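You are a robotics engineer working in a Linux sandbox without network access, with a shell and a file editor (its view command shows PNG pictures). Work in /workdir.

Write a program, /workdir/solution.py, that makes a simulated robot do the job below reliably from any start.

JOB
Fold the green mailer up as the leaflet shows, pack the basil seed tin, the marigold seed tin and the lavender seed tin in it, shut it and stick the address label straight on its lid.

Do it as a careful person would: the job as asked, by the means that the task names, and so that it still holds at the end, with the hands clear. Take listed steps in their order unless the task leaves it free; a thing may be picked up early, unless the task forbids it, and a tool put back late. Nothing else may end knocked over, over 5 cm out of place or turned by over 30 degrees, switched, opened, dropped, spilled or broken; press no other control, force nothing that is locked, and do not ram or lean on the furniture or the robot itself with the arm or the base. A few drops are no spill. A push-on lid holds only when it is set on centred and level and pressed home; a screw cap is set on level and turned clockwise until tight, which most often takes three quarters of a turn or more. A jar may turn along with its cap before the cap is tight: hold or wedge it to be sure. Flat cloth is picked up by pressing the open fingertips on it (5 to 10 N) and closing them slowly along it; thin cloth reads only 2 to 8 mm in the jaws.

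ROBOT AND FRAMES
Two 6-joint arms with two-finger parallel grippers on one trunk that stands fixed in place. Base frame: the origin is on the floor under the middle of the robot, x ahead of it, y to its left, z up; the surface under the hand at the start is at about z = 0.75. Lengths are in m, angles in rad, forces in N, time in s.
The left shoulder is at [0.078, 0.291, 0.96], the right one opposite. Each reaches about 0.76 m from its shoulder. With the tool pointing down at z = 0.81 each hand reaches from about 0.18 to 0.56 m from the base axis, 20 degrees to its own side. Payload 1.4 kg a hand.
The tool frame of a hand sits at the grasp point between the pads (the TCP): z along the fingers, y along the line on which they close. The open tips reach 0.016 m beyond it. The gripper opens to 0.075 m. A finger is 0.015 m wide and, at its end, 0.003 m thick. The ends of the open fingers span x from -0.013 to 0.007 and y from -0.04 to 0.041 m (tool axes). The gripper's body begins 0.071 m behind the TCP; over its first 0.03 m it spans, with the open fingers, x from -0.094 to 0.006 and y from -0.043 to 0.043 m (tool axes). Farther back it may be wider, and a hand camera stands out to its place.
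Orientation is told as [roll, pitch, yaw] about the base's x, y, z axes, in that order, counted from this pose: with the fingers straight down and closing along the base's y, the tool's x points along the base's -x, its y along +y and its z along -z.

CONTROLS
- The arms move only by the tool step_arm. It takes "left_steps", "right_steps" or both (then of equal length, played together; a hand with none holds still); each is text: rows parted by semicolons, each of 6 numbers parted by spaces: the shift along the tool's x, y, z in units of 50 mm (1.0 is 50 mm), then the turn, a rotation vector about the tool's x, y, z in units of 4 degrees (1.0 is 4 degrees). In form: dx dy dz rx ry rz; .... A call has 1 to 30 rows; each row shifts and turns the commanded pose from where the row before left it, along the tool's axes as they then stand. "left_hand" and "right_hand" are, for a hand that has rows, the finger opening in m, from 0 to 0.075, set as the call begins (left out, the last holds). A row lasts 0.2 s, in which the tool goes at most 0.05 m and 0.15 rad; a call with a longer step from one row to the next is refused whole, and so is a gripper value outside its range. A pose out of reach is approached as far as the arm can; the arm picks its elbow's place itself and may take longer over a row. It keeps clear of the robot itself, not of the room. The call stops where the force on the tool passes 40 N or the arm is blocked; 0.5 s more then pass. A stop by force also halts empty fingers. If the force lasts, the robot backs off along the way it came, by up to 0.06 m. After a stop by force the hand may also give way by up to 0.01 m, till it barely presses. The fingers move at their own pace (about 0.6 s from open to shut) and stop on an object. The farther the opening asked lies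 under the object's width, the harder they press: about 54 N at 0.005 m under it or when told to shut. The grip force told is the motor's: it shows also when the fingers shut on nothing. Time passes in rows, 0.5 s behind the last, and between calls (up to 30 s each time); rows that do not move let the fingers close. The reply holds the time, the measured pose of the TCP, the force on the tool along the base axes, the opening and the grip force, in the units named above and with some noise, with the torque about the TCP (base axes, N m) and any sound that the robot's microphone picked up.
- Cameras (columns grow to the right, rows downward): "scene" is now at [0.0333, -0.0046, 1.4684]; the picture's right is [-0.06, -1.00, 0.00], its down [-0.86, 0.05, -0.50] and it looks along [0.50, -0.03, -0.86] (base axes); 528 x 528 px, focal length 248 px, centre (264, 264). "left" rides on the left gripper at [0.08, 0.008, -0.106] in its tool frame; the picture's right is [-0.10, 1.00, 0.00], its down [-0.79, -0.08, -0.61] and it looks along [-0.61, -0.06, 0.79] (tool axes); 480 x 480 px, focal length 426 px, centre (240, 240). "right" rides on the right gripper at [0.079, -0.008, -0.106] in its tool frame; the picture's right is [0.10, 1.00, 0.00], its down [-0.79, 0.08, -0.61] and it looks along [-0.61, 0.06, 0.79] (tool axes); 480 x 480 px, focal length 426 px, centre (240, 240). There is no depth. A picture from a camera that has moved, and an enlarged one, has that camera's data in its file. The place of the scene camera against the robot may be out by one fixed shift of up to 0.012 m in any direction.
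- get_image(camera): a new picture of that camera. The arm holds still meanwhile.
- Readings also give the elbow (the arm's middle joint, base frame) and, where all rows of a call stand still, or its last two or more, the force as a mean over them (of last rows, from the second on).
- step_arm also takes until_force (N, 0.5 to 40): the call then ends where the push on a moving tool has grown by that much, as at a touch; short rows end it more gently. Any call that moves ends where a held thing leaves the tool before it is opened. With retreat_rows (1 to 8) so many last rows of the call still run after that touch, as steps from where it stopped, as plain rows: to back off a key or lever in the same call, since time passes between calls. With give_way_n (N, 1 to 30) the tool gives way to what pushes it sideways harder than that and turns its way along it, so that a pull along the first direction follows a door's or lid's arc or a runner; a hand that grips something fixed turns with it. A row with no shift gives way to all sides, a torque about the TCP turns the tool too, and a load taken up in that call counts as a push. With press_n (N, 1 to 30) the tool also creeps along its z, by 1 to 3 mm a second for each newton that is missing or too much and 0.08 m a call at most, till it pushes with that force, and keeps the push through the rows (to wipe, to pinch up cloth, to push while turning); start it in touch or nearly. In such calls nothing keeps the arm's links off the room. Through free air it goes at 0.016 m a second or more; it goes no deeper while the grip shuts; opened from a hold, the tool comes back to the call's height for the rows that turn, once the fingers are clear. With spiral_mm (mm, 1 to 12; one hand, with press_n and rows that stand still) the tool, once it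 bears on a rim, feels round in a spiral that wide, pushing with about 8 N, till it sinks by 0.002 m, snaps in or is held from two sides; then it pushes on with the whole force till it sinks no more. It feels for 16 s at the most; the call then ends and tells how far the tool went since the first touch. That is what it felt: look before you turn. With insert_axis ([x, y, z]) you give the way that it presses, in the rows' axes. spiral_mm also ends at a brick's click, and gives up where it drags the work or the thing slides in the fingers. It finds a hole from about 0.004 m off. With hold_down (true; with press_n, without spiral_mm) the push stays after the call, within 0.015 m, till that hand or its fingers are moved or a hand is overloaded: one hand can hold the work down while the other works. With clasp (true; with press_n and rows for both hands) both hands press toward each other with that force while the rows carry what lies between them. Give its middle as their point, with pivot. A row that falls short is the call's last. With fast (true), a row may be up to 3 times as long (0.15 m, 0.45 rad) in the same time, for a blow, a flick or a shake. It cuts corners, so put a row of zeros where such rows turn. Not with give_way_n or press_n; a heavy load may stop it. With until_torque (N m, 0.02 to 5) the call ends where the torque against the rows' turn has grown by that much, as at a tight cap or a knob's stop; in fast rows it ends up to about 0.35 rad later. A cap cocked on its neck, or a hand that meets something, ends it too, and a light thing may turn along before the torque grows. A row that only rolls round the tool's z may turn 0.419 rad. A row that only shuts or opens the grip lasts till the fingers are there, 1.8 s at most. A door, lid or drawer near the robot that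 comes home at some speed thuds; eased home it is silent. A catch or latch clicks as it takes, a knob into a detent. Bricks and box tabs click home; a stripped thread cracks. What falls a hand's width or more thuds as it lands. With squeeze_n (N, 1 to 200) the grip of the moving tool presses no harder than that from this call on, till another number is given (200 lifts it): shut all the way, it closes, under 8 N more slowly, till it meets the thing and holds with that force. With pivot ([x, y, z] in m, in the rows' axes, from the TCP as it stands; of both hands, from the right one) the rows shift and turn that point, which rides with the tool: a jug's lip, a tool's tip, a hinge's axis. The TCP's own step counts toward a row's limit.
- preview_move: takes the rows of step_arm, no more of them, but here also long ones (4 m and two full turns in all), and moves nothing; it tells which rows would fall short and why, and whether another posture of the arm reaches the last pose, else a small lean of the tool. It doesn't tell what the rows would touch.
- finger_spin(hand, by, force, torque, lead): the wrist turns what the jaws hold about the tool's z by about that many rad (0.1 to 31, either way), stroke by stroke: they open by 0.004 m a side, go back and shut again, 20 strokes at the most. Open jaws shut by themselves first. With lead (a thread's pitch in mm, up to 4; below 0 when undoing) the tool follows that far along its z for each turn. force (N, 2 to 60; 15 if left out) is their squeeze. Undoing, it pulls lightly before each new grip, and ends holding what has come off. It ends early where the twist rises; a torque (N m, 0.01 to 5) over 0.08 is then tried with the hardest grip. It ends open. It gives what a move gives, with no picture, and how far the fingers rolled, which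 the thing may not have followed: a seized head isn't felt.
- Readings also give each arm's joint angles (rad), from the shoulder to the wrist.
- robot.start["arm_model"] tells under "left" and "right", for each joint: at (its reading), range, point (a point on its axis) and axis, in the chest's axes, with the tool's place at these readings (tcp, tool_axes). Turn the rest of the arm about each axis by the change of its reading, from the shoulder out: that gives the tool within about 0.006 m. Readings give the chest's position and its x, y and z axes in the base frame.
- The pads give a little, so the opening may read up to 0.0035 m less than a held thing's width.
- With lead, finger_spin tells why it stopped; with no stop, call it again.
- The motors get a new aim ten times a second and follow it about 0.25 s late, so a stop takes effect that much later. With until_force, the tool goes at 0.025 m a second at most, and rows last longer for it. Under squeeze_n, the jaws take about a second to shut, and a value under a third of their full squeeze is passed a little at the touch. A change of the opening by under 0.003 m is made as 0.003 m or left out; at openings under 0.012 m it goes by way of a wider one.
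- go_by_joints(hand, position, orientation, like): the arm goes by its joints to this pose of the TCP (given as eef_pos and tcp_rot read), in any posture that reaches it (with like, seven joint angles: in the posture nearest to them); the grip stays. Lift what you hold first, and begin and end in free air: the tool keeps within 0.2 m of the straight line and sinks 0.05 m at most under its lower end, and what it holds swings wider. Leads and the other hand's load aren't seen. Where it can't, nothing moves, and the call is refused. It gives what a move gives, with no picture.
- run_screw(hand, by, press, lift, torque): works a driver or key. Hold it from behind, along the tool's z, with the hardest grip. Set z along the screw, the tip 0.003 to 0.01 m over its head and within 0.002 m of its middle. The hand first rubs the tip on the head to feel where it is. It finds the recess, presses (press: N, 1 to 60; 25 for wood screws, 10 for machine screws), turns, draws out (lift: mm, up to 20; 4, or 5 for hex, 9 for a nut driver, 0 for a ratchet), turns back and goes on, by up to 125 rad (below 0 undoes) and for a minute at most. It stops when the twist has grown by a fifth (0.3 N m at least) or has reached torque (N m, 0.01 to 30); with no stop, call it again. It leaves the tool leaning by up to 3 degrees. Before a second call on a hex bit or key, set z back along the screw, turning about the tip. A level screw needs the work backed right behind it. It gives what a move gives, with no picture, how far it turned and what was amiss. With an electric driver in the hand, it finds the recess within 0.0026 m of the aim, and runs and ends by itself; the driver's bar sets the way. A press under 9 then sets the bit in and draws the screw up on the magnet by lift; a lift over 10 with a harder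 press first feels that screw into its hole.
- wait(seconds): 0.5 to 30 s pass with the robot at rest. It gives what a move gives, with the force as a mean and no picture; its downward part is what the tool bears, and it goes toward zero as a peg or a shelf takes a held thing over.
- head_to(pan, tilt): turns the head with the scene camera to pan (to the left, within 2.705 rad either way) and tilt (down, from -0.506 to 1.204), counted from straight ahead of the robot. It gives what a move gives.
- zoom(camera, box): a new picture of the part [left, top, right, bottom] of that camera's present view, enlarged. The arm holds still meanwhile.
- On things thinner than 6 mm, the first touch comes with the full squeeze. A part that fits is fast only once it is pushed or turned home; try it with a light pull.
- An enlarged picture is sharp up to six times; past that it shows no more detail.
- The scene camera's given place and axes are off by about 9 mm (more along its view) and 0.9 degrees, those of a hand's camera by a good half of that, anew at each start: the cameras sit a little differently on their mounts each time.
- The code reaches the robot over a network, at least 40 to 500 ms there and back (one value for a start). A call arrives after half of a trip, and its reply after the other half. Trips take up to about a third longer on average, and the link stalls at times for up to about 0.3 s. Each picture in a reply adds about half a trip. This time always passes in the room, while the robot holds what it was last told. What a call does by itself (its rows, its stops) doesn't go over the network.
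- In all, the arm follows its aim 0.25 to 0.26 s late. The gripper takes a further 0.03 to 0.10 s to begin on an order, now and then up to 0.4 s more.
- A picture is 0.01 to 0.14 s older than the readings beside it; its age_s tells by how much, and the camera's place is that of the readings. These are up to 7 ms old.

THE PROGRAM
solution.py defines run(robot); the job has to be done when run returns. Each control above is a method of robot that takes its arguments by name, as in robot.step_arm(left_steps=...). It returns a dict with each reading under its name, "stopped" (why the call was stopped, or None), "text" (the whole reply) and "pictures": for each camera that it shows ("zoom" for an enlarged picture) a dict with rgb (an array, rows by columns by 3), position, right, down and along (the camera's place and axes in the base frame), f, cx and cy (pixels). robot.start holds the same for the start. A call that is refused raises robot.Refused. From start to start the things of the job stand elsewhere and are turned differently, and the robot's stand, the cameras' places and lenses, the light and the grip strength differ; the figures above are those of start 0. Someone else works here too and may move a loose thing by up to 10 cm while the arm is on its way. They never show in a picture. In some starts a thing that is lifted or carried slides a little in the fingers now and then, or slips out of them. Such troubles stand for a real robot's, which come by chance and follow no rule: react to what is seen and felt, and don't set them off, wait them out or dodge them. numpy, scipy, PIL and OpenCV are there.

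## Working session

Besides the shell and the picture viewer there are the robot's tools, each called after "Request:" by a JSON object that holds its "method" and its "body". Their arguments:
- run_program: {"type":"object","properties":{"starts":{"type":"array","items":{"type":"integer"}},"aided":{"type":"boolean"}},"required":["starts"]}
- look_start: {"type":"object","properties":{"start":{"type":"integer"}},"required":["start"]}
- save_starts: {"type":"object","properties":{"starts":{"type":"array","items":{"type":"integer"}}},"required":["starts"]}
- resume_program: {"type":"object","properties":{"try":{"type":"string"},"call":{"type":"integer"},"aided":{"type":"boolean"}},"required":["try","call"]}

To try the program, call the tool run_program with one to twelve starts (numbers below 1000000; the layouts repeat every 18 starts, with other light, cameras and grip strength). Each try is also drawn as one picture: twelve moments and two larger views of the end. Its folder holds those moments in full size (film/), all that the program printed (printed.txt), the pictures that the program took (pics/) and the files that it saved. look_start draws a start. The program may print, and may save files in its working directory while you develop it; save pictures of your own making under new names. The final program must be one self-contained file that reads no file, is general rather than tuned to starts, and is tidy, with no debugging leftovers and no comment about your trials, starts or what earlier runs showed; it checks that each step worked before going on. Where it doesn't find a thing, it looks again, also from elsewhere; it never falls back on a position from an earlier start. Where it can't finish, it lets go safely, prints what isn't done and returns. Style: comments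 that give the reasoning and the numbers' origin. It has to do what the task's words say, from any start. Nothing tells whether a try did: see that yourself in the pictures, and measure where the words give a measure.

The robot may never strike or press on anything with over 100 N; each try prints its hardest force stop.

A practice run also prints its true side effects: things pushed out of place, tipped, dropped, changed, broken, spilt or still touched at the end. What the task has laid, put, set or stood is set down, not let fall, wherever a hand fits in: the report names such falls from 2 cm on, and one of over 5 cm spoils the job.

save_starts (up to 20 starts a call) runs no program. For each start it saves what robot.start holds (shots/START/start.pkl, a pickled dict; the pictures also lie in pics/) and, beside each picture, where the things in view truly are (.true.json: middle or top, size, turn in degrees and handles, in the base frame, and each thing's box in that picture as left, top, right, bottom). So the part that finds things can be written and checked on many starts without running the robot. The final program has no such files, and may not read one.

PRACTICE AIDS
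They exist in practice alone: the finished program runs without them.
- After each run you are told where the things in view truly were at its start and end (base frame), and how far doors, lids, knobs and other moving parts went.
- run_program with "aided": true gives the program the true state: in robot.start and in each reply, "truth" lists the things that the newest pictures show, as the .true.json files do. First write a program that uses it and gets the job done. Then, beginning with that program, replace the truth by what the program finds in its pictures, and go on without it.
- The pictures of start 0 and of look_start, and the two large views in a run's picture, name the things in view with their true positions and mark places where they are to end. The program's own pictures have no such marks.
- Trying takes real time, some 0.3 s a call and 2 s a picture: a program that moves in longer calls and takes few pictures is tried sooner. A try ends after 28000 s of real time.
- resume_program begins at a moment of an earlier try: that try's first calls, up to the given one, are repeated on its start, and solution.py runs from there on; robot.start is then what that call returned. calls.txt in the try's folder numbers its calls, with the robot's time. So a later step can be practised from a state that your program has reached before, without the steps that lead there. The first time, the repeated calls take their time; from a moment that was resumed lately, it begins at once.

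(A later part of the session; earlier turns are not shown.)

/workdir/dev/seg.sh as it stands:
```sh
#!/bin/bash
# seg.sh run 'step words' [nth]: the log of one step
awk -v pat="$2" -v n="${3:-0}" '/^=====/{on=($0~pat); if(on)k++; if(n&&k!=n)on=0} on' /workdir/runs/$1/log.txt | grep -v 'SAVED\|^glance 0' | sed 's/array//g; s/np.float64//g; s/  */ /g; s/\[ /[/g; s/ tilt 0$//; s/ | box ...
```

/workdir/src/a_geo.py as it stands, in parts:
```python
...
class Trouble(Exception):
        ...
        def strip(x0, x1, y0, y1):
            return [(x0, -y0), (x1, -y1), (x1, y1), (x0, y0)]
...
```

```bash
cd /workdir && for r in runs/08[2-5]_*; do awk -v r=$(basename $r) '/^=====/{on=($0~/roll over/)} on&&/^(swung|f12|f20|f26|f32)|click|force on the tool/{gsub(/  +/," "); gsub(/\[ /,"["); sub(/rot=[0-9] /,""); sub(/ w=[0-9.]+/,""); sub(/ tilt.*/,""); sub(/\| box/,"b"); if($1=="swung")printf "\n%s ",r; if($1=="SAYS"){if($0~/click/)printf " <%s>",substr($0,index($0,"heard")+7); else printf " <FORCE>"} else if($1=="swung"||$1=="f12")printf " %s;",$0; else printf " %s",$1}' $r/log.txt; done | cut -c1-230 | sed 's/_start/ /; s/swung //'
```

```text
082 27  R p=[80 7 47] lag=[-2 1 2] F=[-6 -1 0] | Rt=50 b [-1 0] 0; f12 R p=[80 4 35] lag=[-2 4 4] F=[-6 0 10] | Rt=55 Ri=125 b [0 1] 0; f20 f26 f32 <click, click>
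082 27  L p=[-80 10 49] lag=[2 -2 0] F=[5 0 2] | Lo=91 Lt=40 Li=132 b [-1 0] 1; f12 L p=[-80 5 33] lag=[2 3 7] F=[5 -1 12] | Lt=54 Li=124 b [-1 0] 1; <click, click> f20
082 35  R p=[81 7 47] lag=[-3 1 2] F=[-4 0 -1] | Rt=47 b [1 -1] -1; f12 R p=[83 5 37] lag=[-5 4 3] F=[-5 -3 15] | Rt=64 Ri=115 b [1 -1] -1; f20 <click, click>
082 36  R p=[81 8 47] lag=[-3 0 2] F=[-5 0 0] | Rt=50 b [0 -1] -1; f12 R p=[83 6 37] lag=[-5 3 3] F=[-6 -2 13] | Rbe=90 Rt=61 Ri=118 b [0 -1] -1; f20 <click, click> f26
082 36  L p=[-84 7 48] lag=[5 1 0] F=[7 0 3] | Lo=91 Lt=45 Li=130 b [-4 -1] 0; f12 L p=[-85 3 36] lag=[7 5 4] F=[6 -2 14] | Lt=56 Li=124 b [-4 -1] 0; <click, click> f20
084 109  R p=[81 9 49] lag=[-3 -1 0] F=[-6 1 2] | Rt=52 Ri=127 b [-1 -2] -0; f12 R p=[83 6 37] lag=[-5 2 3] F=[-6 -1 14] | Rt=55 Ri=124 b [-1 -2] -0; f20 f26 <click, click> f32
084 109  L p=[-84 7 47] lag=[6 1 2] F=[7 1 2] | Lo=91 Lt=51 Li=127 b [-4 -1] 1; f12 L p=[-83 2 33] lag=[5 6 7] F=[6 1 13] | Lt=62 Li=118 b [-4 -1] 1; <click, click> f20
084 111  R p=[80 10 49] lag=[-2 -1 0] F=[-6 -1 0] | Rt=51 Ri=128 b [1 -1] 0; f12 R p=[83 7 36] lag=[-4 1 4] F=[-6 -1 14] | Rt=55 Ri=124 b [2 1] 1; f20 f26 <click, click> f32
084 111  L p=[-80 11 50] lag=[2 -4 -1] F=[4 1 2] | Lbe=90 Lt=41 Li=131 b [-1 1] -1; f12 L p=[-80 6 30] lag=[2 2 9] F=[6 0 14] | Lt=61 Li=118 b [-1 1] -1; <click, click> f20
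084 121  R p=[80 8 49] lag=[-2 0 0] F=[-5 1 0] | Rt=51 b [1 2] -0; f12 R p=[83 6 38] lag=[-5 2 2] F=[-7 -1 13] | Rt=56 Ri=123 b [1 3] 1; f20 f26 <click, click>
084 121  L p=[-73 11 52] lag=[-5 -3 -3] F=[7 0 7] | Lo=86 Lt=19 Li=118 b [-1 1] -1; <click, click> f12 L p=[-85 6 29] lag=[7 2 10] F=[6 -2 17] | Lo=90 Lt=88 Li=92 b [-4 2] -2;
085 130  R p=[81 9 50] lag=[-3 -1 -1] F=[-4 1 0] | Rt=47 b [1 3] 0; f12 R p=[81 4 35] lag=[-2 4 5] F=[-5 3 11] | Rt=54 Ri=125 b [1 3] 0; f20 f26 f32 <click, click>
085 130  L p=[-80 8 47] lag=[2 0 2] F=[5 2 0] | Lo=91 Lt=46 Li=129 b [-1 0] -0; f12 L p=[-82 4 32] lag=[4 4 8] F=[5 -3 14] | Lt=86 Li=94 b [-1 0] -0; <click, click> f20
085 134  R p=[81 10 49] lag=[-3 -2 0] F=[-5 2 1] | Rt=48 b [0 1] 0; f12 R p=[82 6 37] lag=[-4 2 3] F=[-5 -1 14] | Rt=61 Ri=118 b [0 1] 0; f20 <click, click> f26
085 134  L p=[-85 5 41] lag=[7 3 7] F=[8 2 0] | Lo=91 Lt=53 Li=126 b [-4 1] -1; f12 L p=[-86 1 31] lag=[8 7 9] F=[7 -1 14] | Lt=86 Li=95 b [-4 1] -1; <click, click> f20
085 140  R p=[80 8 47] lag=[-2 0 1] F=[-6 1 0] | Rt=51 b [-1 0] 1; f12 R p=[81 6 36] lag=[-3 2 4] F=[-6 0 11] | Rt=55 Ri=125 b [-1 1] 1; f20 f26 <click, click> f32
085 140  L p=[-86 3 39] lag=[7 5 10] F=[8 2 1] | Lo=91 Lt=53 Li=126 b [-3 0] 0; <click, click> f12 L p=[-85 0 29] lag=[6 8 10] F=[8 -2 18] | Lt=88 Li=92 b [-3 0] 0;
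085 143  R p=[82 7 48] lag=[-4 1 1] F=[-5 0 1] | Rt=48 Ri=128 b [1 0] -0; f12 R p=[83 5 37] lag=[-5 3 3] F=[-4 -3 16] | Rt=60 Ri=120 b [1 0] -0; f20 <click, click>
085 143  L p=[-71 11 54] lag=[-7 -3 -6] F=[9 -3 10] | Lo=79 Lt=17 Li=104 b [-4 4] -0; f12 L p=[-71 7 47] lag=[-7 2 -7] F=[8 -5 25] | Lt=11 Li=111 b [-4 5] -1; f20 f26 <FORCE>
085 143  L p=[-76 12 53] lag=[-3 -4 -4] F=[7 0 7] | Lo=86 Lt=20 Li=117 b [-1 0] -1; f12 L p=[-85 4 29] lag=[7 4 10] F=[6 -2 18] | Lo=90 Lt=74 Li=105 b [-6 1] -2; f20 f26
085 143  L p=[-81 6 44] lag=[3 2 5] F=[6 -1 3] | Lt=57 Li=122 b [-1 2] -0; f12 L p=[-80 3 31] lag=[2 5 9] F=[5 -1 14] | Lt=87 Li=94 b [-1 2] -0; <click, click> f20awk: fatal: cannot open file `runs/083_start27/log.txt' for reading: No such file or directory
awk: fatal: cannot open file `runs/083_start35/log.txt' for reading: No such file or directory
awk: fatal: cannot open file `runs/083_start36/log.txt' for reading: No such file or directory
awk: fatal: cannot open file `runs/083_start40/log.txt' for reading: No such file or directory
```

```bash
cd /workdir && W=200 dev/seg.sh 085_start143 'roll over the left' 2 | tail -12; W=230 dev/seg.sh 085_start143 'wing' | head -90
```

```text
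===== roll over the left side wall
place [404. -164. -3.] 0.00 [409. -102. -6.] 0.45
pinched R p=[-35 -54 26] lag=[0 0 0] F=[-1 1 0] w=1.6 |
slid R p=[-36 -54 26] lag=[1 0 0] F=[0 0 3] w=1.6 |
 [m1 #12]
seen [409. -102. -6.] front=89 back=91 lid=-44 tuck=8 Rfe=90 Rbe=90 Ro=90 Rt=90 Ri=90 Rw=-2 Lfe=104 Lbe=106 Lo=54 Li=112
look | front=88 back=88 lid=-40 tuck=7 Rfe=89 Rbe=89 Ro=89 Rt=89 Ri=90 Lfe=88 Lbe=89 Lo=52 Lt=24 Li=86
OFF [1. -0. 1.] Lfe 88(+16) Lbe 89(+16)
===== fold in the left wing
place [409. -101. -5.] 0.18 [423. -54. -6.] 0.74
pinched R p=[-36 -56 27] lag=[1 2 -1] F=[0 1 0] w=1.6 |
slid R p=[-34 -55 26] lag=[-1 1 0] F=[1 0 3] w=1.6 |
 [m2 #6]
seen [422. -56. -6.] front=89 back=89 lid=-33 tuck=2 Rfe=90 Rbe=90 Ro=90 Rt=90 Ri=90 Lfe=90 Lbe=90 Lo=90 Lt=90 Li=90
look | front=89 back=89 lid=-40 tuck=7 Rfe=90 Rbe=90 Ro=90 Rt=90 Ri=90 Lfe=90 Lbe=90 Lo=89 Lt=87 Li=93
===== fold in the left wing
place [422. -56. -6.] 0.75
pinched R p=[30 53 175] lag=[2 0 -1] F=[-1 1 0] w=1.2 | lid=0 tuck=-0 Lt=89 Li=92
 [m2 #7]
lid R p=[31 54 174] lag=[1 -1 -1] F=[0 1 -1] w=1.2 L p=[-75 -41 47] lag=[1 10 3] rot=3 F=[0 0 21] w=0.0 |
behind L p=[-101 66 94] lag=[3 4 17] rot=3 F=[0 4 -1] w=0.0 R p=[33 57 172] lag=[-1 -3 1] F=[0 1 10] w=1.2 | lid=-2 tuck=2
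 [m2 #8]
wing L p=[-56 34 100] lag=[4 3 11] rot=2 F=[-1 0 0] w=0.0 R p=[33 57 172] lag=[-1 -4 1] F=[0 1 9] w=1.2 | back=92 lid=-4 tuck=4 Lw=136 | box [3 0] 0
 [m2 #9]
seen [412. -59. -6.] front=89 back=89 lid=-7 tuck=3 Rfe=90 Rbe=90 Ro=90 Rt=90 Ri=90 Lfe=90 Lbe=90 Lo=90 Lt=90 Li=90 Lw=79
look | front=89 back=91 lid=-13 tuck=7 Rfe=90 Rbe=90 Ro=90 Rt=90 Ri=90 Lfe=90 Lbe=90 Lo=90 Lt=88 Li=92 Lw=79
===== fold in the left wing
place [412. -59. -6.] 0.37 [423. -134. -12.] 1.00
pinched R p=[-36 -54 27] lag=[1 0 -1] F=[0 -1 -1] w=1.6 | | box [-3 0] -0 tilt 1
slid R p=[-35 -54 27] lag=[0 0 -1] F=[0 0 2] w=1.6 | | box [-4 -2] 0 tilt 1
 [m2 #10]
seen [423. -130. -12.] front=89 back=89 lid=-9 tuck=4 Rfe=90 Rbe=90 Ro=90 Rt=90 Ri=90 Rw=2 Lfe=90 Lbe=90 Lo=90 Lt=90 Li=90 Lw=80
look | front=90 back=91 lid=-14 tuck=7 Rfe=90 Rbe=90 Ro=90 Rt=90 Ri=90 Lfe=90 Lbe=90 Lo=90 Lt=88 Li=92 Lw=79
===== fold in the left wing
place [423. -130. -12.] 0.98
pinched R p=[34 54 170] lag=[-2 0 3] F=[0 0 -1] w=1.2 | lid=-0 tuck=-0 | box [4 1] -0
 [m2 #11]
lid R p=[33 54 172] lag=[-1 0 2] F=[0 0 -2] w=1.2 L p=[-74 -43 47] lag=[0 13 4] rot=4 F=[0 0 21] w=0.0 | | box [4 1] -1
behind L p=[-103 30 92] lag=[4 6 19] rot=3 F=[-1 -1 0] w=0.0 R p=[33 55 170] lag=[-1 -2 4] F=[2 2 8] w=1.2 | lid=-3 tuck=3 | box [4 0] -0
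 [m2 #12]
wing L p=[-51 37 95] lag=[1 7 16] rot=3 F=[0 -1 1] w=0.0 R p=[32 55 170] lag=[0 -2 4] F=[2 1 6] w=1.2 | Lw=143 | box [3 0] -1
 [m3 #1]
seen [408. -115. -13.] front=89 back=89 lid=-8 tuck=6 Rfe=90 Rbe=90 Ro=90 Rt=90 Ri=90 Rw=3 Lfe=90 Lbe=90 Lo=90 Lt=90 Li=90 Lw=87
look | front=90 back=91 lid=-13 tuck=7 Rfe=90 Rbe=90 Ro=90 Rt=90 Ri=90 Lfe=90 Lbe=90 Lo=90 Lt=88 Li=92 Lw=86
===== fold in the left wing
place [408. -115. -13.] 0.59 [418. -134. -14.] 1.00
pinched R p=[-35 -55 26] lag=[0 1 0] F=[-1 0 0] w=1.6 |
slid R p=[-35 -54 26] lag=[0 0 0] F=[-1 0 2] w=1.6 | front=90
 [m3 #2]
seen [417. -132. -14.] front=89 back=89 lid=-10 tuck=6 Rfe=90 Rbe=90 Ro=90 Rt=90 Ri=90 Rw=3 Lfe=90 Lbe=90 Lo=90 Lt=90 Li=90 Lw=87
look | front=90 back=91 lid=-14 tuck=7 Rfe=90 Rbe=90 Ro=90 Rt=90 Ri=90 Lfe=90 Lbe=90 Lo=90 Lt=88 Li=91 Lw=86
===== fold in the left wing
place [417. -132. -14.] 0.99
pinched R p=[30 53 177] lag=[2 0 -3] F=[-2 4 0] w=1.2 | lid=-1 tuck=2 Lt=96 Li=84
 [m3 #3]
lid R p=[32 55 176] lag=[0 -1 -2] F=[-1 -1 3] w=1.2 L p=[-73 -43 43] lag=[-1 12 7] rot=3 F=[1 1 21] w=0.0 |
behind L p=[-102 31 94] lag=[4 3 17] rot=3 F=[0 0 1] w=0.0 R p=[31 32 173] lag=[1 21 1] rot=6 F=[0 -1 9] w=1.2 | lid=11 tuck=-17
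 [m3 #4]
wing L p=[-53 38 98] lag=[3 6 13] rot=3 F=[-1 -3 0] w=0.0 R p=[32 32 172] lag=[0 21 2] rot=6 F=[0 0 7] w=1.2 | lid=16 tuck=-19 Lw=172 | box [0 -1] -1 tilt 3
 [m3 #5]
seen [416. -129. -14.] front=89 back=89 lid=6 Rfe=90 Rbe=90 Ro=90 Rt=90 Ri=90 Rw=5 Lfe=90 Lbe=90 Lo=90 Lt=90 Li=90 Lw=105
look | front=90 back=90 lid=5 tuck=-5 Rfe=90 Rbe=90 Ro=90 Rt=89 Ri=90 Lfe=90 Lbe=90 Lo=90 Lt=96 Li=84 Lw=102
OFF [-0. 1. 1.] Lw 102(+4)
===== fold in the right wing
place [416. -129. -14.] 0.00 [442. -54. -6.] 0.80
pinched R p=[-34 -55 24] lag=[-1 1 2] F=[1 -1 1] w=1.6 |
slid R p=[-37 -55 26] lag=[2 1 0] F=[1 0 0] w=1.6 | | box [-3 0] 0 tilt 1
 [m3 #6]
seen [442. -52. -6.] front=89 back=89 lid=6 Rfe=90 Rbe=90 Ro=90 Rt=90 Ri=90 Rw=6 Lfe=90 Lbe=90 Lo=90 Lt=90 Li=90 Lw=105
look | front=90 back=90 lid=4 tuck=-5 Rfe=90 Rbe=90 Ro=90 Rt=89 Ri=90 Lfe=90 Lbe=90 Lo=90 Lt=96 Li=84 Lw=102
OFF [0. 0. 0.] Lw 102(+3)
===== fold in the right wing
place [442. -52. -6.] 0.84
pinched L p=[-34 55 174] lag=[2 -1 0] F=[1 2 3] w=1.0 | lid=-1 tuck=0 Rt=96 Ri=85
 [m3 #7]
lid L p=[-32 53 174] lag=[0 0 0] F=[-1 1 3] w=1.0 R p=[74 -30 48] lag=[-1 -1 2] F=[0 1 18] w=0.0 |
behind R p=[101 70 114] lag=[-2 -1 -3] F=[0 1 1] w=0.0 L p=[-33 51 171] lag=[1 2 2] F=[-1 -2 11] w=1.0 |
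 [m3 #8]
wing R p=[53 38 111] lag=[0 -1 0] F=[1 -2 0] w=0.0 L p=[-33 49 155] lag=[1 4 19] rot=3 F=[0 1 5] w=1.2 | lid=60 tuck=-22 Rw=148 | box [1 12] -0 tilt 41
 [m3 #9]
seen [489. -54. -36.] front=89 back=89 lid=32 tuck=-8 Rfe=90 Rbe=90 Ro=90 Rt=90 Ri=90 Rw=87 Lfe=90 Lbe=90 Lo=90 Lt=90 Li=90 Lw=103
look | front=90 back=90 lid=30 tuck=-7 Rfe=90 Rbe=90 Ro=90 Rt=95 Ri=85 Rw=87 Lfe=90 Lbe=90 Lo=90 Lt=96 Li=84 Lw=102
===== fold in the right wing
place [489. -54. -36.] 0.00 [469. -44. 2.] 1.00
TROUBLE the mailer can't be moved from where it lies R p=[503 30 226] lag=[-3 3 0] F=[0 1 0] w=0.0 L p=[-274 -509 221] lag=[0 0 0] F=[-1 0 2] w=55.2 |
 [m3 #10]
seen [489. -54. -36.] front=89 back=89 lid=32 tuck=-7 Rfe=90 Rbe=90 Ro=90 Rt=90 Ri=90 Rw=87 Lfe=90 Lbe=90 Lo=90 Lt=90 Li=90 Lw=103
look | front=90 back=90 lid=30 tuck=-7 Rfe=90 Rbe=90 Ro=90 Rt=95 Ri=85 Rw=87 Lfe=90 Lbe=90 Lo=90 Lt=96 Li=84 Lw=102
===== fold in the right wing
place [489. -54. -36.] 0.00 [469. -44. 2.] 1.00
TROUBLE the mailer can't be moved from where it lies R p=[503 30 226] lag=[-3 3 0] F=[0 1 0] w=0.0 L p=[-274 -509 221] lag=[0 0 0] F=[-1 0 2] w=55.2 |
 [m3 #11]
seen [489. -54. -36.] front=89 back=89 lid=32 tuck=-7 Rfe=90 Rbe=90 Ro=90 Rt=90 Ri=90 Rw=87 Lfe=90 Lbe=90 Lo=90 Lt=90 Li=90 Lw=103
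look | front=90 back=90 lid=30 tuck=-7 Rfe=90 Rbe=90 Ro=90 Rt=95 Ri=85 Rw=87 Lfe=90 Lbe=90 Lo=90 Lt=96 Li=84 Lw=102
```

```bash
cd /workdir && cat > dev/parked.py <<'E'
import re,sys
for r in sys.argv[1:]:
    print(r); last={}
    for l in open('runs/%s/forces.txt'%r):
        n=l.split()[0]
        m=re.findall(r'([LR]) \[([-\d ]+)\] F',l)
        if 'stopped' in l: print('  ',n,'STOP',re.sub(r'.*stopped in row \d+ ','',l.strip())[:40],end='')
        if l.split()[1]=='go_b': print('  ',n,'GBJ',end='')
        for s,p in m:
            p=list(map(int,p.split()))
            if abs(abs(p[1])-470)<25 and abs(p[0]-222)<25 and p[2]>950 and s.lower() in l.split()[2]:
                if s not in last or max(abs(a-b) for a,b in zip(p,last[s]))>3: print('\n',n,s,p,end=''); last[s]=p
    print()
E
python3 dev/parked.py 085_start143 085_start134 | cut -c1-260; sed -n '/^class Watcher/,$p' src/e_eyes.py | sed -n '/def park/,/^$/p'
```

```text
085_start143

 1 R [219, -471, 990]
 2 L [223, 467, 989]
 58 R [220, -467, 992]
 263 R [222, -465, 987]
 315 R [221, -465, 991]
 366 L [219, 468, 987]   496 STOP (right hand): the held thing left the to
 525 R [223, -469, 985]
 526 L [220, 467, 1000]   599 STOP (right hand): the held thing left the to   601 STOP (right hand): the held thing left the to   602 STOP (right hand): the held thing left the to   634 STOP (right hand): the arm was blocked (hand 
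 639 R [222, -469, 992]
 640 L [220, 467, 992]   752 STOP (left hand): the held thing left the too   759 GBJ   786 STOP (left hand): the force on the tool passe
 791 L [226, 467, 989]
 823 R [222, -465, 993]   883 STOP (left hand): the arm was blocked (hand o
 888 L [227, 467, 995]
 970 R [218, -465, 986]
 984 R [220, -467, 992]   1186 GBJ
 1216 L [223, 467, 989]
085_start134

 1 R [222, -468, 989]
 2 L [222, 468, 989]   537 STOP (right hand): the force on the tool pass
 545 L [222, 467, 993]   568 STOP (right hand): the held thing left the to   676 STOP (right hand): the held thing left the to   823 STOP (left hand): the held thing left the too
 859 L [222, 467, 988]
 876 R [221, -468, 995]
 918 R [225, -470, 995]
 935 R [221, -466, 993]
 978 R [225, -471, 996]
 994 R [220, -467, 994]
 1313 L [218, 466, 987]
    def park(self, *sides):
        for side in sides:
            hand = self.hands[side]
            if np.abs(hand.goal - PARKED).max() > .01:
                try:
                    self.travel(side, PARKED, self.blocks())
                except Trouble:
                    # The mailer may not be as it was expected; from higher up it matters less.
                    with suppress(Trouble):
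                        self.move({side: shift(0, 0, 60) @ hand.tip})
                    self.travel(side, PARKED, [self.table, *ROBOT, *self.things.values()])
```

```bash
cd /workdir && grep -n 'SAVED\|=====' runs/085_start143/log.txt | sed -n '/wing/,$p' | head -24 | cut -c1-80 | paste - - ; grep -h '^behind . p.* [LR] p=\|^wing \|^lid . p' runs/08[2-5]_*/log.txt 2>/dev/null | grep -v '^lid' | sed 's/  */ /g; s/\[ /[/g; s/ tilt 0$//; s/rot=[01] //g; s/ w=[0-9.]*//g; s/[LR][oti]=[0-9]* //g' | cut -c1-170
```

```text
321:===== fold in the left wing	322:SAVED s23 call 972 t=1846
330:===== fold in the left wing	331:SAVED s24 call 986 t=1874
343:===== fold in the left wing	344:SAVED s25 call 1031 t=1966
352:===== fold in the left wing	353:SAVED s26 call 1047 t=1997
365:===== fold in the left wing	366:SAVED s27 call 1094 t=2089
374:===== fold in the left wing	375:SAVED s28 call 1111 t=2122
388:===== fold in the right wing	389:SAVED s29 call 1158 t=2213
398:===== fold in the right wing	399:SAVED s30 call 1176 t=2247
411:===== fold in the right wing	412:SAVED s31 call 1218 t=2335
418:===== fold in the right wing	419:SAVED s32 call 1220 t=2335
425:===== fold in the tuck	426:SAVED s33 call 1222 t=2335
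432:===== fold in the tuck	433:SAVED s34 call 1224 t=2335
behind L p=[-99 66 114] lag=[-2 -1 -3] F=[0 -1 0] R p=[32 55 172] lag=[0 -1 2] F=[0 0 10] | back=92 | box [0 -1] 1
wing L p=[-55 33 111] lag=[0 0 0] F=[-3 -2 0] R p=[32 54 171] lag=[0 -1 2] F=[1 1 10] | Lw=143 | box [1 -2] 2
behind L p=[-98 33 110] lag=[0 0 1] F=[-1 -1 0] R p=[32 55 172] lag=[0 -1 2] F=[1 1 10] | | box [-1 -1] 0
wing L p=[-54 38 112] lag=[0 -2 -1] F=[-1 -1 0] R p=[32 56 172] lag=[0 -2 2] F=[1 1 10] | Lw=148 | box [-1 -1] 0
behind R p=[98 71 109] lag=[0 -1 1] F=[1 2 0] L p=[-31 56 171] lag=[-1 -3 2] F=[-1 0 10] | lid=-5 tuck=5 | box [0 -1] 1
wing R p=[57 32 107] lag=[-1 0 4] F=[1 -2 -1] L p=[-31 56 171] lag=[-1 -2 2] F=[-1 1 9] | Rw=137 | box [-1 -1] -0
behind R p=[98 35 111] lag=[1 0 0] F=[0 0 1] L p=[-31 55 171] lag=[-1 -1 2] F=[-1 1 9] | | box [0 -1] 0
wing R p=[50 44 116] lag=[0 -2 -5] F=[0 0 -1] L p=[-31 56 171] lag=[-1 -3 2] F=[-1 1 8] | lid=-5 tuck=5 Rw=161 | box [0 -1] 0
behind L p=[-101 68 113] lag=[0 -1 -2] F=[0 1 1] R p=[33 62 172] lag=[-1 -9 2] rot=2 F=[-1 1 11] | back=92 lid=-9 tuck=10 | box [0 -1] 0
wing L p=[-56 33 111] lag=[0 0 0] F=[-1 -1 0] R p=[33 63 171] lag=[-1 -9 2] rot=3 F=[0 1 9] | Lw=136 | box [1 -3] 1
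behind L p=[-98 37 113] lag=[-1 -1 -2] F=[0 0 1] R p=[34 65 172] lag=[-2 -11 1] rot=3 F=[1 1 11] | lid=-10 tuck=12 | box [0 0] -0
wing L p=[-51 44 111] lag=[1 -1 0] F=[1 1 0] R p=[34 66 171] lag=[-2 -13 2] rot=3 F=[1 1 10] | Lw=148 | box [0 0] -0
behind L p=[-99 34 113] lag=[1 0 -2] F=[0 1 1] R p=[35 59 168] lag=[-3 -6 6] rot=2 F=[-1 0 9] | lid=-6 tuck=5 | box [-1 -2] -0
wing L p=[-47 43 113] lag=[-2 0 -2] F=[0 -1 -2] R p=[35 60 168] lag=[-3 -7 6] rot=2 F=[0 1 7] | Lw=161 | box [-1 -2] -0
behind R p=[101 67 110] lag=[-1 1 1] F=[1 0 1] L p=[-32 61 172] lag=[0 -7 1] F=[0 1 10] | lid=-6 tuck=7 | box [-2 0] 0
wing R p=[55 33 109] lag=[1 0 2] F=[0 0 2] L p=[-31 61 172] lag=[-1 -8 2] rot=2 F=[0 1 8] | Rw=136 | box [-3 -1] -1
behind R p=[102 34 108] lag=[-3 2 3] F=[1 0 1] L p=[-32 57 173] lag=[0 -3 1] F=[-1 0 9] | lid=-5 tuck=5 | box [-1 -1] 1
wing R p=[49 43 111] lag=[0 -1 0] F=[2 -2 0] L p=[-32 58 173] lag=[0 -5 1] F=[-1 0 7] | Rw=158 | box [-1 -1] 1
behind L p=[-100 70 113] lag=[2 0 -2] F=[0 3 1] R p=[34 60 171] lag=[-2 -6 2] rot=2 F=[0 2 11] | back=92 lid=-6 tuck=7 | box [0 -1] 1
wing L p=[-53 37 111] lag=[0 0 0] F=[-1 -3 2] R p=[34 59 171] lag=[-2 -6 2] rot=2 F=[0 1 9] | Lw=147 | box [0 -4] 2
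behind L p=[-98 34 110] lag=[1 -1 1] F=[-1 0 1] R p=[33 58 171] lag=[-1 -5 2] F=[1 0 11] | lid=-5 tuck=5 | box [-1 -2] -0
wing L p=[-51 41 112] lag=[0 -1 -1] F=[-1 -1 0] R p=[33 60 171] lag=[-1 -6 2] F=[0 1 9] | Lw=152 | box [-1 -2] -0
behind R p=[99 68 112] lag=[-1 1 -1] F=[0 0 1] L p=[-33 54 171] lag=[1 0 2] F=[-1 0 10] | | box [-4 0] 1
wing R p=[52 37 111] lag=[0 1 0] F=[2 -1 0] L p=[-33 50 172] lag=[1 3 2] F=[-1 0 11] | tuck=-2 Rw=146 | box [-4 0] 0
behind R p=[97 33 109] lag=[0 0 2] F=[1 0 0] L p=[-32 51 166] lag=[0 3 8] F=[-1 -1 10] | | box [-1 -1] 1
wing R p=[51 41 111] lag=[0 0 0] F=[0 -2 -1] L p=[-32 51 166] lag=[0 3 8] F=[-1 0 9] | Rw=156 | box [-1 -1] 1
behind L p=[-99 68 103] lag=[1 2 8] F=[0 3 0] R p=[32 56 173] lag=[0 -2 1] F=[1 1 10] | back=92 | box [-1 -1] -1
wing L p=[-53 37 111] lag=[1 0 0] F=[-3 -3 0] R p=[31 54 173] lag=[1 -1 1] F=[1 1 8] | Lw=149 | box [-1 -2] 0
behind R p=[99 71 112] lag=[-1 -1 -1] F=[0 3 0] L p=[-35 51 159] lag=[3 2 14] rot=2 F=[0 0 10] | | box [0 -1] 0
wing R p=[53 37 110] lag=[0 0 1] F=[2 -3 0] L p=[-36 45 159] lag=[4 9 14] rot=4 F=[-1 1 12] | lid=5 tuck=-8 Rw=160 | box [0 -2] 0 tilt 1
behind L p=[-101 30 104] lag=[3 4 7] F=[-1 -2 0] R p=[32 54 172] lag=[0 0 2] F=[-1 0 11] | | box [-1 -1] -0
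wing L p=[-52 39 109] lag=[1 0 2] F=[0 0 0] R p=[32 54 172] lag=[0 -1 2] F=[1 0 10] | Lw=155 | box [-1 -1] -0
behind L p=[-107 93 122] lag=[8 -24 -11] rot=5 F=[-5 0 6] R p=[35 68 171] lag=[-3 -14 2] rot=3 F=[0 1 10] | back=92 lid=-13 tuck=16 Lw=-41 | box [1 0] -1
wing L p=[-54 37 110] lag=[2 0 1] F=[2 1 0] R p=[35 68 171] lag=[-3 -15 2] rot=3 F=[0 2 10] | Lw=39 | box [1 -1] 0
behind L p=[-105 54 109] lag=[1 2 2] F=[-1 0 0] R p=[36 57 165] lag=[-4 -3 8] rot=2 F=[-1 0 9] | lid=-4 tuck=4 | box [1 0] -1
wing L p=[-52 38 111] lag=[0 -1 0] F=[1 1 -1] R p=[36 58 165] lag=[-4 -4 9] rot=2 F=[0 2 8] | Lw=146 | box [1 0] -1
behind L p=[-97 34 111] lag=[0 -1 0] F=[0 -2 0] R p=[32 66 172] lag=[0 -13 2] rot=3 F=[0 2 10] | lid=-12 tuck=14 | box [-1 -1] -0
wing L p=[-50 42 111] lag=[0 0 0] F=[-1 -2 0] R p=[32 67 172] lag=[0 -13 2] rot=3 F=[0 3 9] | Lw=144 | box [-1 -1] -0
behind R p=[100 67 107] lag=[-2 3 4] F=[1 0 1] L p=[-31 62 172] lag=[-1 -9 2] rot=2 F=[-2 -1 9] | lid=-9 tuck=10 | box [-3 2] -1
wing R p=[53 37 110] lag=[-1 0 1] F=[-1 0 -1] L p=[-31 61 172] lag=[-1 -8 1] rot=2 F=[-1 1 10] | Rw=26 | box [-3 1] -1
behind R p=[104 59 108] lag=[-1 1 2] F=[1 1 1] L p=[-33 64 172] lag=[1 -10 2] rot=2 F=[1 2 10] | lid=-9 tuck=10 | box [-4 2] -1
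wing R p=[53 37 110] lag=[0 1 1] F=[-1 3 0] L p=[-33 64 171] lag=[1 -11 2] rot=3 F=[0 1 10] | Rw=32 | box [-5 2] -1
behind R p=[105 57 111] lag=[-1 0 0] F=[1 0 0] L p=[-32 56 172] lag=[0 -3 2] F=[1 1 11] | | box [-5 3] -0
wing R p=[51 37 113] lag=[1 0 -2] F=[0 -2 -1] L p=[-32 58 172] lag=[0 -4 2] F=[0 1 10] | lid=-4 tuck=4 Rw=137 | box [-5 3] -0
behind R p=[100 33 108] lag=[-1 1 3] F=[1 1 0] L p=[-33 55 172] lag=[1 -2 1] F=[-1 0 10] | | box [-4 2] -0
wing R p=[47 44 113] lag=[2 -1 -2] F=[0 1 1] L p=[-33 57 172] lag=[1 -3 2] F=[-2 0 9] | lid=-4 tuck=4 Rw=160 | box [-4 2] -0
behind L p=[-100 69 111] lag=[0 -1 0] F=[-1 -2 -1] R p=[31 53 172] lag=[1 0 1] F=[3 1 11] | back=91 lid=-4 | box [-1 -1] -1
wing L p=[-52 37 110] lag=[0 0 1] F=[-3 -2 1] R p=[31 51 172] lag=[1 2 1] F=[2 1 10] | lid=-2 Lw=152 | box [-1 -2] 0
behind R p=[99 69 109] lag=[0 0 2] F=[1 2 1] L p=[-31 59 175] lag=[-1 -6 -1] F=[1 1 8] | lid=-6 tuck=6 | box [-1 0] 0
wing R p=[52 38 112] lag=[0 -1 -1] F=[0 -1 0] L p=[-31 59 175] lag=[-1 -5 -1] F=[-1 2 8] | Rw=146 | box [-1 -1] 0
behind R p=[97 32 110] lag=[1 1 1] F=[0 0 1] L p=[-34 56 169] lag=[2 -2 5] F=[0 0 9] | lid=-1 tuck=1 | box [-3 4] 0
wing R p=[49 41 111] lag=[1 0 0] F=[2 -2 0] L p=[-34 56 169] lag=[2 -2 5] F=[0 0 10] | Rw=150 | box [-3 4] 0
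behind L p=[-99 68 110] lag=[-1 1 1] F=[1 4 -1] R p=[33 57 172] lag=[-1 -4 2] F=[0 1 10] | back=92 lid=-6 tuck=4 | box [0 -1] -0
wing L p=[-53 37 110] lag=[1 0 1] F=[0 1 0] R p=[33 59 172] lag=[-1 -5 2] F=[0 1 9] | lid=-7 tuck=7 Lw=147 | box [0 -2] 1
behind L p=[-97 34 112] lag=[-1 -1 -1] F=[-1 0 1] R p=[31 55 171] lag=[1 -2 2] F=[0 0 10] | lid=-5 tuck=4 | box [-1 0] -0
wing L p=[-51 44 112] lag=[1 -2 -2] F=[0 -1 1] R p=[31 57 171] lag=[1 -3 3] F=[0 1 9] | Lw=164 | box [-1 0] -0
behind R p=[100 68 111] lag=[0 0 0] F=[1 1 0] L p=[-33 57 172] lag=[1 -4 2] F=[1 -1 9] | lid=-5 tuck=5 | box [0 -1] 1
wing R p=[53 38 111] lag=[-1 -1 0] F=[1 -3 1] L p=[-33 59 171] lag=[1 -6 2] F=[0 0 8] | lid=-8 tuck=8 Rw=150 | box [-1 -2] 0
behind R p=[97 34 112] lag=[1 0 -1] F=[0 0 1] L p=[-30 54 173] lag=[-2 0 0] F=[0 2 9] | | box [-1 -2] 0
wing R p=[50 39 110] lag=[1 0 1] F=[2 -3 0] L p=[-30 53 174] lag=[-2 0 0] F=[0 2 10] | Rw=161 | box [-1 -2] 0
behind L p=[-99 69 112] lag=[1 0 -1] F=[0 0 2] R p=[33 54 172] lag=[-1 -1 1] F=[1 2 10] | back=92 | box [0 -2] -0
wing L p=[-53 38 112] lag=[1 -1 -1] F=[1 -1 0] R p=[33 53 172] lag=[-1 1 1] F=[1 0 10] | tuck=3 Lw=155 | box [0 -3] 1
behind R p=[100 70 112] lag=[-1 0 -1] F=[1 2 0] L p=[-33 54 175] lag=[1 0 -2] F=[2 2 7] | tuck=3 | box [0 -2] 0
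wing R p=[53 37 110] lag=[-1 -1 1] F=[0 -2 0] L p=[-33 44 175] lag=[1 9 -2] rot=2 F=[1 2 7] | lid=4 tuck=-6 Rw=172 | box [-2 -3] -1 tilt 1
behind L p=[-101 66 94] lag=[3 4 17] rot=3 F=[0 4 -1] R p=[33 57 172] lag=[-1 -3 1] F=[0 1 10] | lid=-2 tuck=2 | box [2 2] -1
wing L p=[-56 34 100] lag=[4 3 11] rot=2 F=[-1 0 0] R p=[33 57 172] lag=[-1 -4 1] F=[0 1 9] | back=92 lid=-4 tuck=4 Lw=136 | box [3 0] 0
behind L p=[-103 30 92] lag=[4 6 19] rot=3 F=[-1 -1 0] R p=[33 55 170] lag=[-1 -2 4] F=[2 2 8] | lid=-3 tuck=3 | box [4 0] -0
wing L p=[-51 37 95] lag=[1 7 16] rot=3 F=[0 -1 1] R p=[32 55 170] lag=[0 -2 4] F=[2 1 6] | Lw=143 | box [3 0] -1
behind L p=[-102 31 94] lag=[4 3 17] rot=3 F=[0 0 1] R p=[31 32 173] lag=[1 21 1] rot=6 F=[0 -1 9] | lid=11 tuck=-17 | box [0 -1] -1
wing L p=[-53 38 98] lag=[3 6 13] rot=3 F=[-1 -3 0] R p=[32 32 172] lag=[0 21 2] rot=6 F=[0 0 7] | lid=16 tuck=-19 Lw=172 | box [0 -1] -1 tilt 3
behind R p=[101 70 114] lag=[-2 -1 -3] F=[0 1 1] L p=[-33 51 171] lag=[1 2 2] F=[-1 -2 11] | | box [1 0] -0
wing R p=[53 38 111] lag=[0 -1 0] F=[1 -2 0] L p=[-33 49 155] lag=[1 4 19] rot=3 F=[0 1 5] | lid=60 tuck=-22 Rw=148 | box [1 12] -0 tilt 41
```

```bash
cd /workdir && W=200 dev/seg.sh 085_start130 'shut' | sed 's/[LR][oti]=[0-9]* //g; s/[LR][fb]e=[0-9]* //g' | head -64; W=200 dev/seg.sh 085_start140 'shut' 2 | sed 's/[LR][oti]=[0-9]* //g; s/[LR][fb]e=[0-9]* //g' | head -20;  W=200 dev/seg.sh 085_start134 'shut' | sed 's/[LR][oti]=[0-9]* //g; s/[LR][fb]e=[0-9]* //g' | tail -24
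```

```text
===== shut the lid
way 1.00 (40, 1, 0)
place [358. -113. -4.] 0.00 [415. -54. 30.] 0.68
pinched R p=[-34 -55 26] lag=[-1 1 0] F=[-1 2 0] w=1.5 |
slid R p=[-35 -54 25] lag=[1 0 1] F=[-1 0 4] w=1.5 | | box [-3 0] 0
 [m4 #1]
seen [413. -52. 31.] front=89 back=89 lid=-33 tuck=72 Rw=90 Lw=90
look | front=89 back=89 lid=-34 tuck=72 Rw=89 Lw=91
===== shut the lid
way 1.00 (40, 1, 0)
place [413. -52. 31.] 0.67
[53 62 -10] L p=[-4 -18 120] lag=[0 -4 0] F=[-3 -1 0] w=61.9 | lid=31
 SAYS 1206 stopped in row 1 (left hand): the held thing left the tool; the commanded pose is now the measured one
[52 52 -10] L p=[-3 -12 123] lag=[-1 -6 -4] F=[-1 1 1] w=51.7 | lid=27 tuck=86
[50. 43. -10.] L p=[-2 -13 118] lag=[-2 -3 -2] F=[-2 0 1] w=42.9 | lid=33 tuck=87
[50. 37. -1.] L p=[-3 -19 114] lag=[-2 5 -1] F=[4 1 1] w=37.2 | lid=39 tuck=90
[50. 31. 8.] L p=[-3 -17 112] lag=[-1 6 -2] F=[3 1 2] w=30.4 | lid=42 tuck=100
[50. 25. 15.] L p=[-3 -15 112] lag=[-1 7 -3] F=[2 -1 2] w=23.9 | tuck=114
 [m4 #2]
wedge L p=[-3 -15 112] lag=[-1 7 -3] F=[2 -1 2] w=23.9 R p=[75 -43 46] lag=[-1 4 4] F=[-2 0 16] w=0.0 |
[42. 25. 23.] L p=[-3 -12 97] lag=[-2 -3 3] F=[0 -1 2] w=23.9 | lid=53 tuck=105 | box [1 18] -1
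[34. 25. 31.] L p=[-3 -19 89] lag=[-1 -2 1] F=[-2 0 2] w=23.9 | lid=59 tuck=102 | box [0 18] -1
[26. 25. 39.] L p=[-4 -24 81] lag=[0 -1 -2] F=[-2 0 2] w=23.9 | lid=64 tuck=98 | box [-1 19] -1
[19. 25. 46.] L p=[-4 -25 80] lag=[0 -3 -11] rot=2 F=[-3 -1 4] w=24.3 | | box [-1 19] -1
 [m4 #3]
in L p=[-4 -25 80] lag=[0 -3 -11] rot=2 F=[-3 -1 4] w=24.3 | | box [-1 19] -1
[19. 34. 34.] L p=[-7 -33 66] lag=[3 -1 3] F=[3 -1 0] w=34.2 | lid=74 tuck=72 | box [-1 19] -1
[18 42 18] L p=[-6 -39 70] lag=[1 0 1] F=[2 1 0] w=42.2 | | box [-1 17] -1
[15 52 6] L p=[-3 -48 72] lag=[-1 1 0] F=[-1 -1 0] w=52.4 | | box [-1 13] 0
[8 60 0] L p=[-4 -51 65] lag=[-1 -1 0] F=[-3 1 0] w=60.4 | lid=79 | box [-1 13] 0
[0 60 0] L p=[-3 -55 57] lag=[-1 2 -3] F=[1 1 3] w=60.4 | lid=85 tuck=67 | box [-2 12] 0
pressed L p=[-6 -53 50] lag=[2 0 4] rot=2 F=[0 -2 16] w=60.0 | front=92 lid=87 tuck=51 | box [-2 12] 0
 [m4 #4]
seen [429. -42. 28.] front=89 back=89 lid=56 tuck=55 Rw=91 Lw=90
look | front=91 back=91 lid=53 tuck=58 Rw=89 Lw=90
===== shut the lid
way 1.00 (40, 1, 0)
place [429. -42. 28.] 0.70
[34. 62. 9.] L p=[-8 -37 89] lag=[3 -3 3] F=[-3 -1 1] w=63.5 | tuck=72
[33. 52. 9.] L p=[-5 -37 91] lag=[1 1 1] F=[-2 -1 0] w=53.6 | lid=55
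[31. 43. 9.] L p=[-4 -35 91] lag=[0 2 -1] F=[0 0 0] w=44.5 | lid=57
[31. 37. 18.] L p=[-1 -33 90] lag=[-4 3 -2] F=[4 1 0] w=37.6 | lid=61 tuck=78 | box [3 6] 2
[31. 31. 26.] L p=[-1 -29 85] lag=[-3 3 1] F=[0 -1 2] w=31.5 | lid=63 tuck=85 | box [4 10] 1
[31. 25. 34.] L p=[-6 -22 82] lag=[2 -1 4] F=[-2 -1 0] w=24.7 | lid=66 | box [3 21] -4
 [m4 #5]
wedge L p=[-6 -22 82] lag=[2 -1 4] F=[-2 -1 0] w=24.7 R p=[266 -365 213] lag=[-3 -2 5] F=[1 0 1] w=0.0 | | box [3 21] -4
[26. 25. 39.] L p=[-7 -26 78] lag=[3 0 2] F=[-1 -1 1] w=24.7 | lid=69 | box [3 21] -4
[19. 25. 46.] L p=[-4 -27 71] lag=[-1 -1 -2] F=[-2 1 1] w=24.7 | lid=72 tuck=82 | box [5 23] -4
 [m4 #6]
in L p=[-4 -27 71] lag=[-1 -1 -2] F=[-2 1 1] w=24.7 | | box [6 24] -4
[19. 34. 34.] L p=[-6 -33 69] lag=[1 -1 0] F=[3 1 0] w=34.6 | tuck=72 | box [6 24] -4
[18 42 18] L p=[-4 -39 71] lag=[0 0 0] F=[1 -1 0] w=41.8 | lid=74 | box [6 24] -4
[15 52 6] L p=[-4 -46 70] lag=[0 0 1] F=[-3 -1 1] w=51.7 | lid=77 | box [6 24] -4
[8 60 0] L p=[-4 -52 65] lag=[0 0 0] F=[-4 0 0] w=59.7 | lid=81 | box [6 24] -4
[0 60 0] L p=[-4 -56 57] lag=[0 3 -3] F=[-1 0 2] w=59.7 | lid=85 tuck=68 | box [6 24] -4
pressed L p=[-7 -54 50] lag=[2 1 4] F=[0 -1 16] w=59.7 | lid=87 tuck=49 | box [6 24] -4
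 [m4 #7]
seen [452. -37. 25.] front=89 back=89 lid=57 tuck=56 Rw=92 Lw=90
look | front=91 back=91 lid=54 tuck=59 Rw=89 Lw=90
OFF [1. -1. 1.] Rw 89(+3)
===== shut the lid
way 1.00 (40, 1, 0)
place [452. -37. 25.] 0.71
[33. 62. 10.] L p=[-5 -39 89] lag=[1 -2 1] F=[-2 -1 1] w=62.7 | tuck=72 | box [0 -2] 3
===== shut the lid
way 1.00 (40, 1, 0)
place [434. -9. 24.] 0.79
[53 62 -10] L p=[-1 -16 123] lag=[-4 -6 -3] F=[1 0 3] w=61.2 | lid=28 tuck=71 Ri=85
[52 52 -10] L p=[-1 -12 123] lag=[-3 -6 -5] rot=2 F=[1 2 8] w=58.9 | lid=25 tuck=76
[50. 43. -10.] L p=[-2 -10 123] lag=[-3 -6 -7] rot=2 F=[-1 0 9] w=58.9 |
TROUBLE the lid did not follow R p=[74 -42 48] lag=[-1 3 2] F=[1 0 19] w=0.0 L p=[-2 -10 123] lag=[-3 -6 -7] rot=2 F=[-1 0 9] w=58.9 |
 [m3 #10]
seen [435. -10. 24.] front=89 back=89 lid=8 tuck=67 Rw=103 Lw=92
look | front=90 back=91 lid=5 tuck=68 Rw=103 Lw=91
[53 62 -10] L p=[-4 -20 119] lag=[-1 -2 1] F=[-2 -1 0] w=62.1 | lid=32
[52 52 -10] L p=[-4 -18 118] lag=[-1 0 1] F=[-2 0 0] w=52.2 | lid=34 tuck=79
[50. 43. -10.] L p=[-4 -16 118] lag=[-1 0 -2] F=[-4 -3 1] w=43.6 | lid=36 tuck=81
[50. 37. -1.] L p=[-4 -21 112] lag=[0 7 1] F=[2 0 1] w=36.7 | lid=41 tuck=91
[50. 31. 8.] L p=[-4 -18 110] lag=[0 8 0] rot=2 F=[3 0 2] w=31.0 | lid=43 tuck=104
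[50. 25. 15.] L p=[-4 -13 111] lag=[0 5 -2] F=[1 -1 2] w=23.0 | tuck=122
 [m4 #5]
wedge L p=[-4 -13 111] lag=[0 5 -2] F=[1 -1 2] w=23.0 R p=[74 -41 48] lag=[0 3 2] F=[0 0 19] w=0.0 | lid=41
[42. 25. 23.] L p=[-1 -15 103] lag=[-3 0 -3] F=[2 0 1] w=23.2 | lid=48 | box [2 7] 1
[34. 25. 31.] L p=[-2 -22 89] lag=[-2 1 1] F=[0 -1 2] w=23.2 | lid=58 tuck=119 | box [2 7] 1
[26. 25. 39.] L p=[-2 -26 78] lag=[-2 0 1] F=[1 0 2] w=23.2 | lid=65 | box [1 10] 2
[19. 25. 46.] L p=[-6 -28 67] lag=[2 -1 2] F=[-1 -1 3] w=23.2 | lid=72 tuck=117 | box [-4 12] 1
 [m4 #6]
in L p=[-6 -28 67] lag=[2 -1 2] F=[-1 -1 3] w=23.2 | | box [-3 13] 1
[19. 34. 34.] L p=[-8 -31 70] lag=[4 -3 -1] F=[-1 0 -1] w=34.4 | lid=70 tuck=102 | box [-3 14] 1
[18 42 18] L p=[-1 -40 73] lag=[-4 0 -2] F=[0 1 -1] w=42.5 | | box [-2 12] 1
[15 52 6] L p=[-4 -46 71] lag=[0 -1 0] F=[-2 0 0] w=52.6 | lid=74 | box [-2 12] 1
[8 60 0] L p=[-4 -50 65] lag=[0 -2 0] F=[-2 0 1] w=60.7 | lid=79 tuck=98 | box [-2 12] 1
[0 60 0] L p=[-4 -55 55] lag=[-1 2 -1] F=[0 1 2] w=60.7 | lid=87 tuck=93 | box [-2 12] 1
pressed L p=[-9 -57 46] lag=[4 4 8] rot=2 F=[1 0 14] w=60.5 | lid=91 tuck=89 | box [-3 11] 1
nearly shut 90 fault 0 tracker front=89 back=89 lid=92 tuck=106 Rw=96 Lw=96
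 [m4 #7]
seen [449. -14. 24.] front=89 back=90 lid=90 tuck=90 Rw=90 Lw=90
look | front=89 back=91 lid=91 tuck=89 Rw=97 Lw=97
```

```bash
cd /workdir && W=170 dev/seg.sh 085_start130 'front wall' | head -50; grep -c . runs/085_start130/log.txt; grep -h -B14 '^slid R p=.* L p=' runs/08[45]_*/log.txt | grep '^     ' | sed 's/array//g; s/np.float64//g; s/  */ /g; s/\.\([],)]\)/\1/g' | cut -c1-80 | paste - - | head -40
```

```text
===== fold up the front wall
place [335. -225. -21.] 0.00 [373. -242. 32.] 1.00
 0 (([10., -1.]), (10.0)) (([5., -2.]), (8.0))
 4 (([-41., 5.]), (0.0)) (([4., -1.]), (8.0))
 8 (([137., -24.]), (9.0)) (([17., -10.]), (10.0))
 12 (([-78., 11.]), (7.0)) (([-4., 34.]), (0.0))
 SAYS 137 stopped in row 11 (right hand): the force on the tool passed its limit at 40 N
TROUBLE a move was stopped: stopped in row 11 (right hand): the force on the tool passed its limit at 40 N
 [m0 #2]
seen [293. -216. -16.] Lfe=2
look |
===== fold up the front wall
place [293. -216. -16.] 0.00 [373. -242. 32.] 1.00
 0 (([11., -4.]), (5.0)) (([1., 1.]), (14.0))
 4 (([-42., 7.]), (1.0)) (([3., 21.]), (2.0))
 SAYS 163 stopped in row 7 (right hand): the force on the tool passed its limit at 40 N
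TROUBLE a move was stopped: stopped in row 7 (right hand): the force on the tool passed its limit at 40 N
 [m0 #3]
seen [277. -217. -22.] Rfe=5 Lfe=4 Lbe=2
look |
===== fold up the front wall
place [277. -217. -22.] 0.00 [373. -242. 32.] 1.00
 0 (([-4., -2.]), (9.0)) (([5., 6.]), (6.0))
 4 (([2., -4.]), (10.0)) (([-12., -7.]), (12.0))
 8 (([-3., -4.]), (6.0)) (([8., 14.]), (11.0))
 12 (([-0., -5.]), (10.0)) (([-16., -10.]), (10.0))
 16 (([3., -3.]), (9.0)) (([8., 19.]), (10.0))
 20 (([-4., -11.]), (6.0)) (([-19., -11.]), (12.0))
 24 (([2., 2.]), (9.0)) (([3., 17.]), (10.0))
 -1 (([2., 1.]), (6.0)) (([-4., 12.]), (16.0))
slid R p=[89 168 -2] lag=[0 2 3] F=[1 -2 6] w=0.0 L p=[-93 -6 -3] lag=[-12 3 6] rot=3 F=[6 -6 16] w=0.0 | | box [9 -13] -9
 [m0 #4]
seen [367. -252. 22.] Lw=-2
look |
===== fold up the front wall
place [367. -252. 22.] 0.65
 right [70. -103. 0.] [-0.09 0. 1. ] 20 holder [0.42 -0. -0.91] [-0.61 -0.74 -0.28]
 SAYS 217 stopped in row 1 (right hand): the force on the tool passed its limit at 40 N
TROUBLE a move was stopped: stopped in row 1 (right hand): the force on the tool passed its limit at 40 N
 [m0 #5]
seen [368. -249. 21.] Lw=-3
look |
===== fold up the front wall
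place [368. -249. 21.] 0.63
 right [70. -103. 0.] [-0.09 0. 1. ] 20 holder [0.42 -0. -0.91] [-0.61 -0.74 -0.28]
squeezed -1.8 slid 5.2 R p=[72 -79 -2] lag=[1 3 3] F=[2 0 18] w=57.4 |
pried R p=[74 -53 0] lag=[-1 -19 19] rot=4 F=[1 0 10] w=0.0 | front=9
pry rest R p=[71 -77 40] lag=[2 5 4] F=[0 1 0] w=73.7 |
squeezed -2.6 slid 10.1 R p=[72 -83 -3] lag=[1 7 4] rot=2 F=[3 1 20] w=51.7 |
pried R p=[73 -74 10] lag=[0 2 8] F=[1 -2 16] w=46.7 | front=40
541
 0 (([ 0, 15]), (7.0)) (([-19, 1]), (7.0))	 -1 (([ 2, -33]), (2.0)) (([ 29, -10]), (15.0))
 0 (([ 6, 12]), (8.0)) (([-15, -3]), (8.0))	 -1 (([-11, -26]), (-1.0)) (([12, -3]), (16.0))
 0 (([-29, 1]), (6.0)) (([-27, -2]), (9.0))	 -1 (([22, -0]), (16.0)) (([26, 2]), (20.0))
 0 (([-29, 3]), (9.0)) (([-28, 1]), (8.0))	 -1 (([23, -3]), (21.0)) (([27, -1]), (22.0))
 0 (([-11, -1]), (7.0)) (([ 7, -5]), (10.0))	 4 (([-15, 1]), (10.0)) (([ 7, -2]), (8.0))
 8 (([0, 2]), (16.0)) (([-5, -1]), (7.0))	 -1 (([-7, 0]), (7.0)) (([1, 1]), (13.0))
 0 (([-4, -2]), (9.0)) (([5, 6]), (6.0))	 4 (([ 2, -4]), (10.0)) (([-12, -7]), (12.0))
 8 (([-3, -4]), (6.0)) (([ 8, 14]), (11.0))	 12 (([-0, -5]), (10.0)) (([-16, -10]), (10.0))
 16 (([ 3, -3]), (9.0)) (([ 8, 19]), (10.0))	 20 (([ -4, -11]), (6.0)) (([-19, -11]), (12.0))
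 24 (([2, 2]), (9.0)) (([ 3, 17]), (10.0))	 -1 (([2, 1]), (6.0)) (([-4, 12]), (16.0))
 0 (([-22, 4]), (10.0)) (([-16, 2]), (8.0))	 -1 (([-5, 1]), (16.0)) (([-1, 1]), (13.0))
 0 (([8, 2]), (9.0)) (([3, 2]), (9.0))	 4 (([-17, -8]), (6.0)) (([3, 3]), (8.0))
 8 (([ 2, -0]), (12.0)) (([ 3, -1]), (11.0))	 -1 (([1, 3]), (7.0)) (([-3, -4]), (10.0))
```

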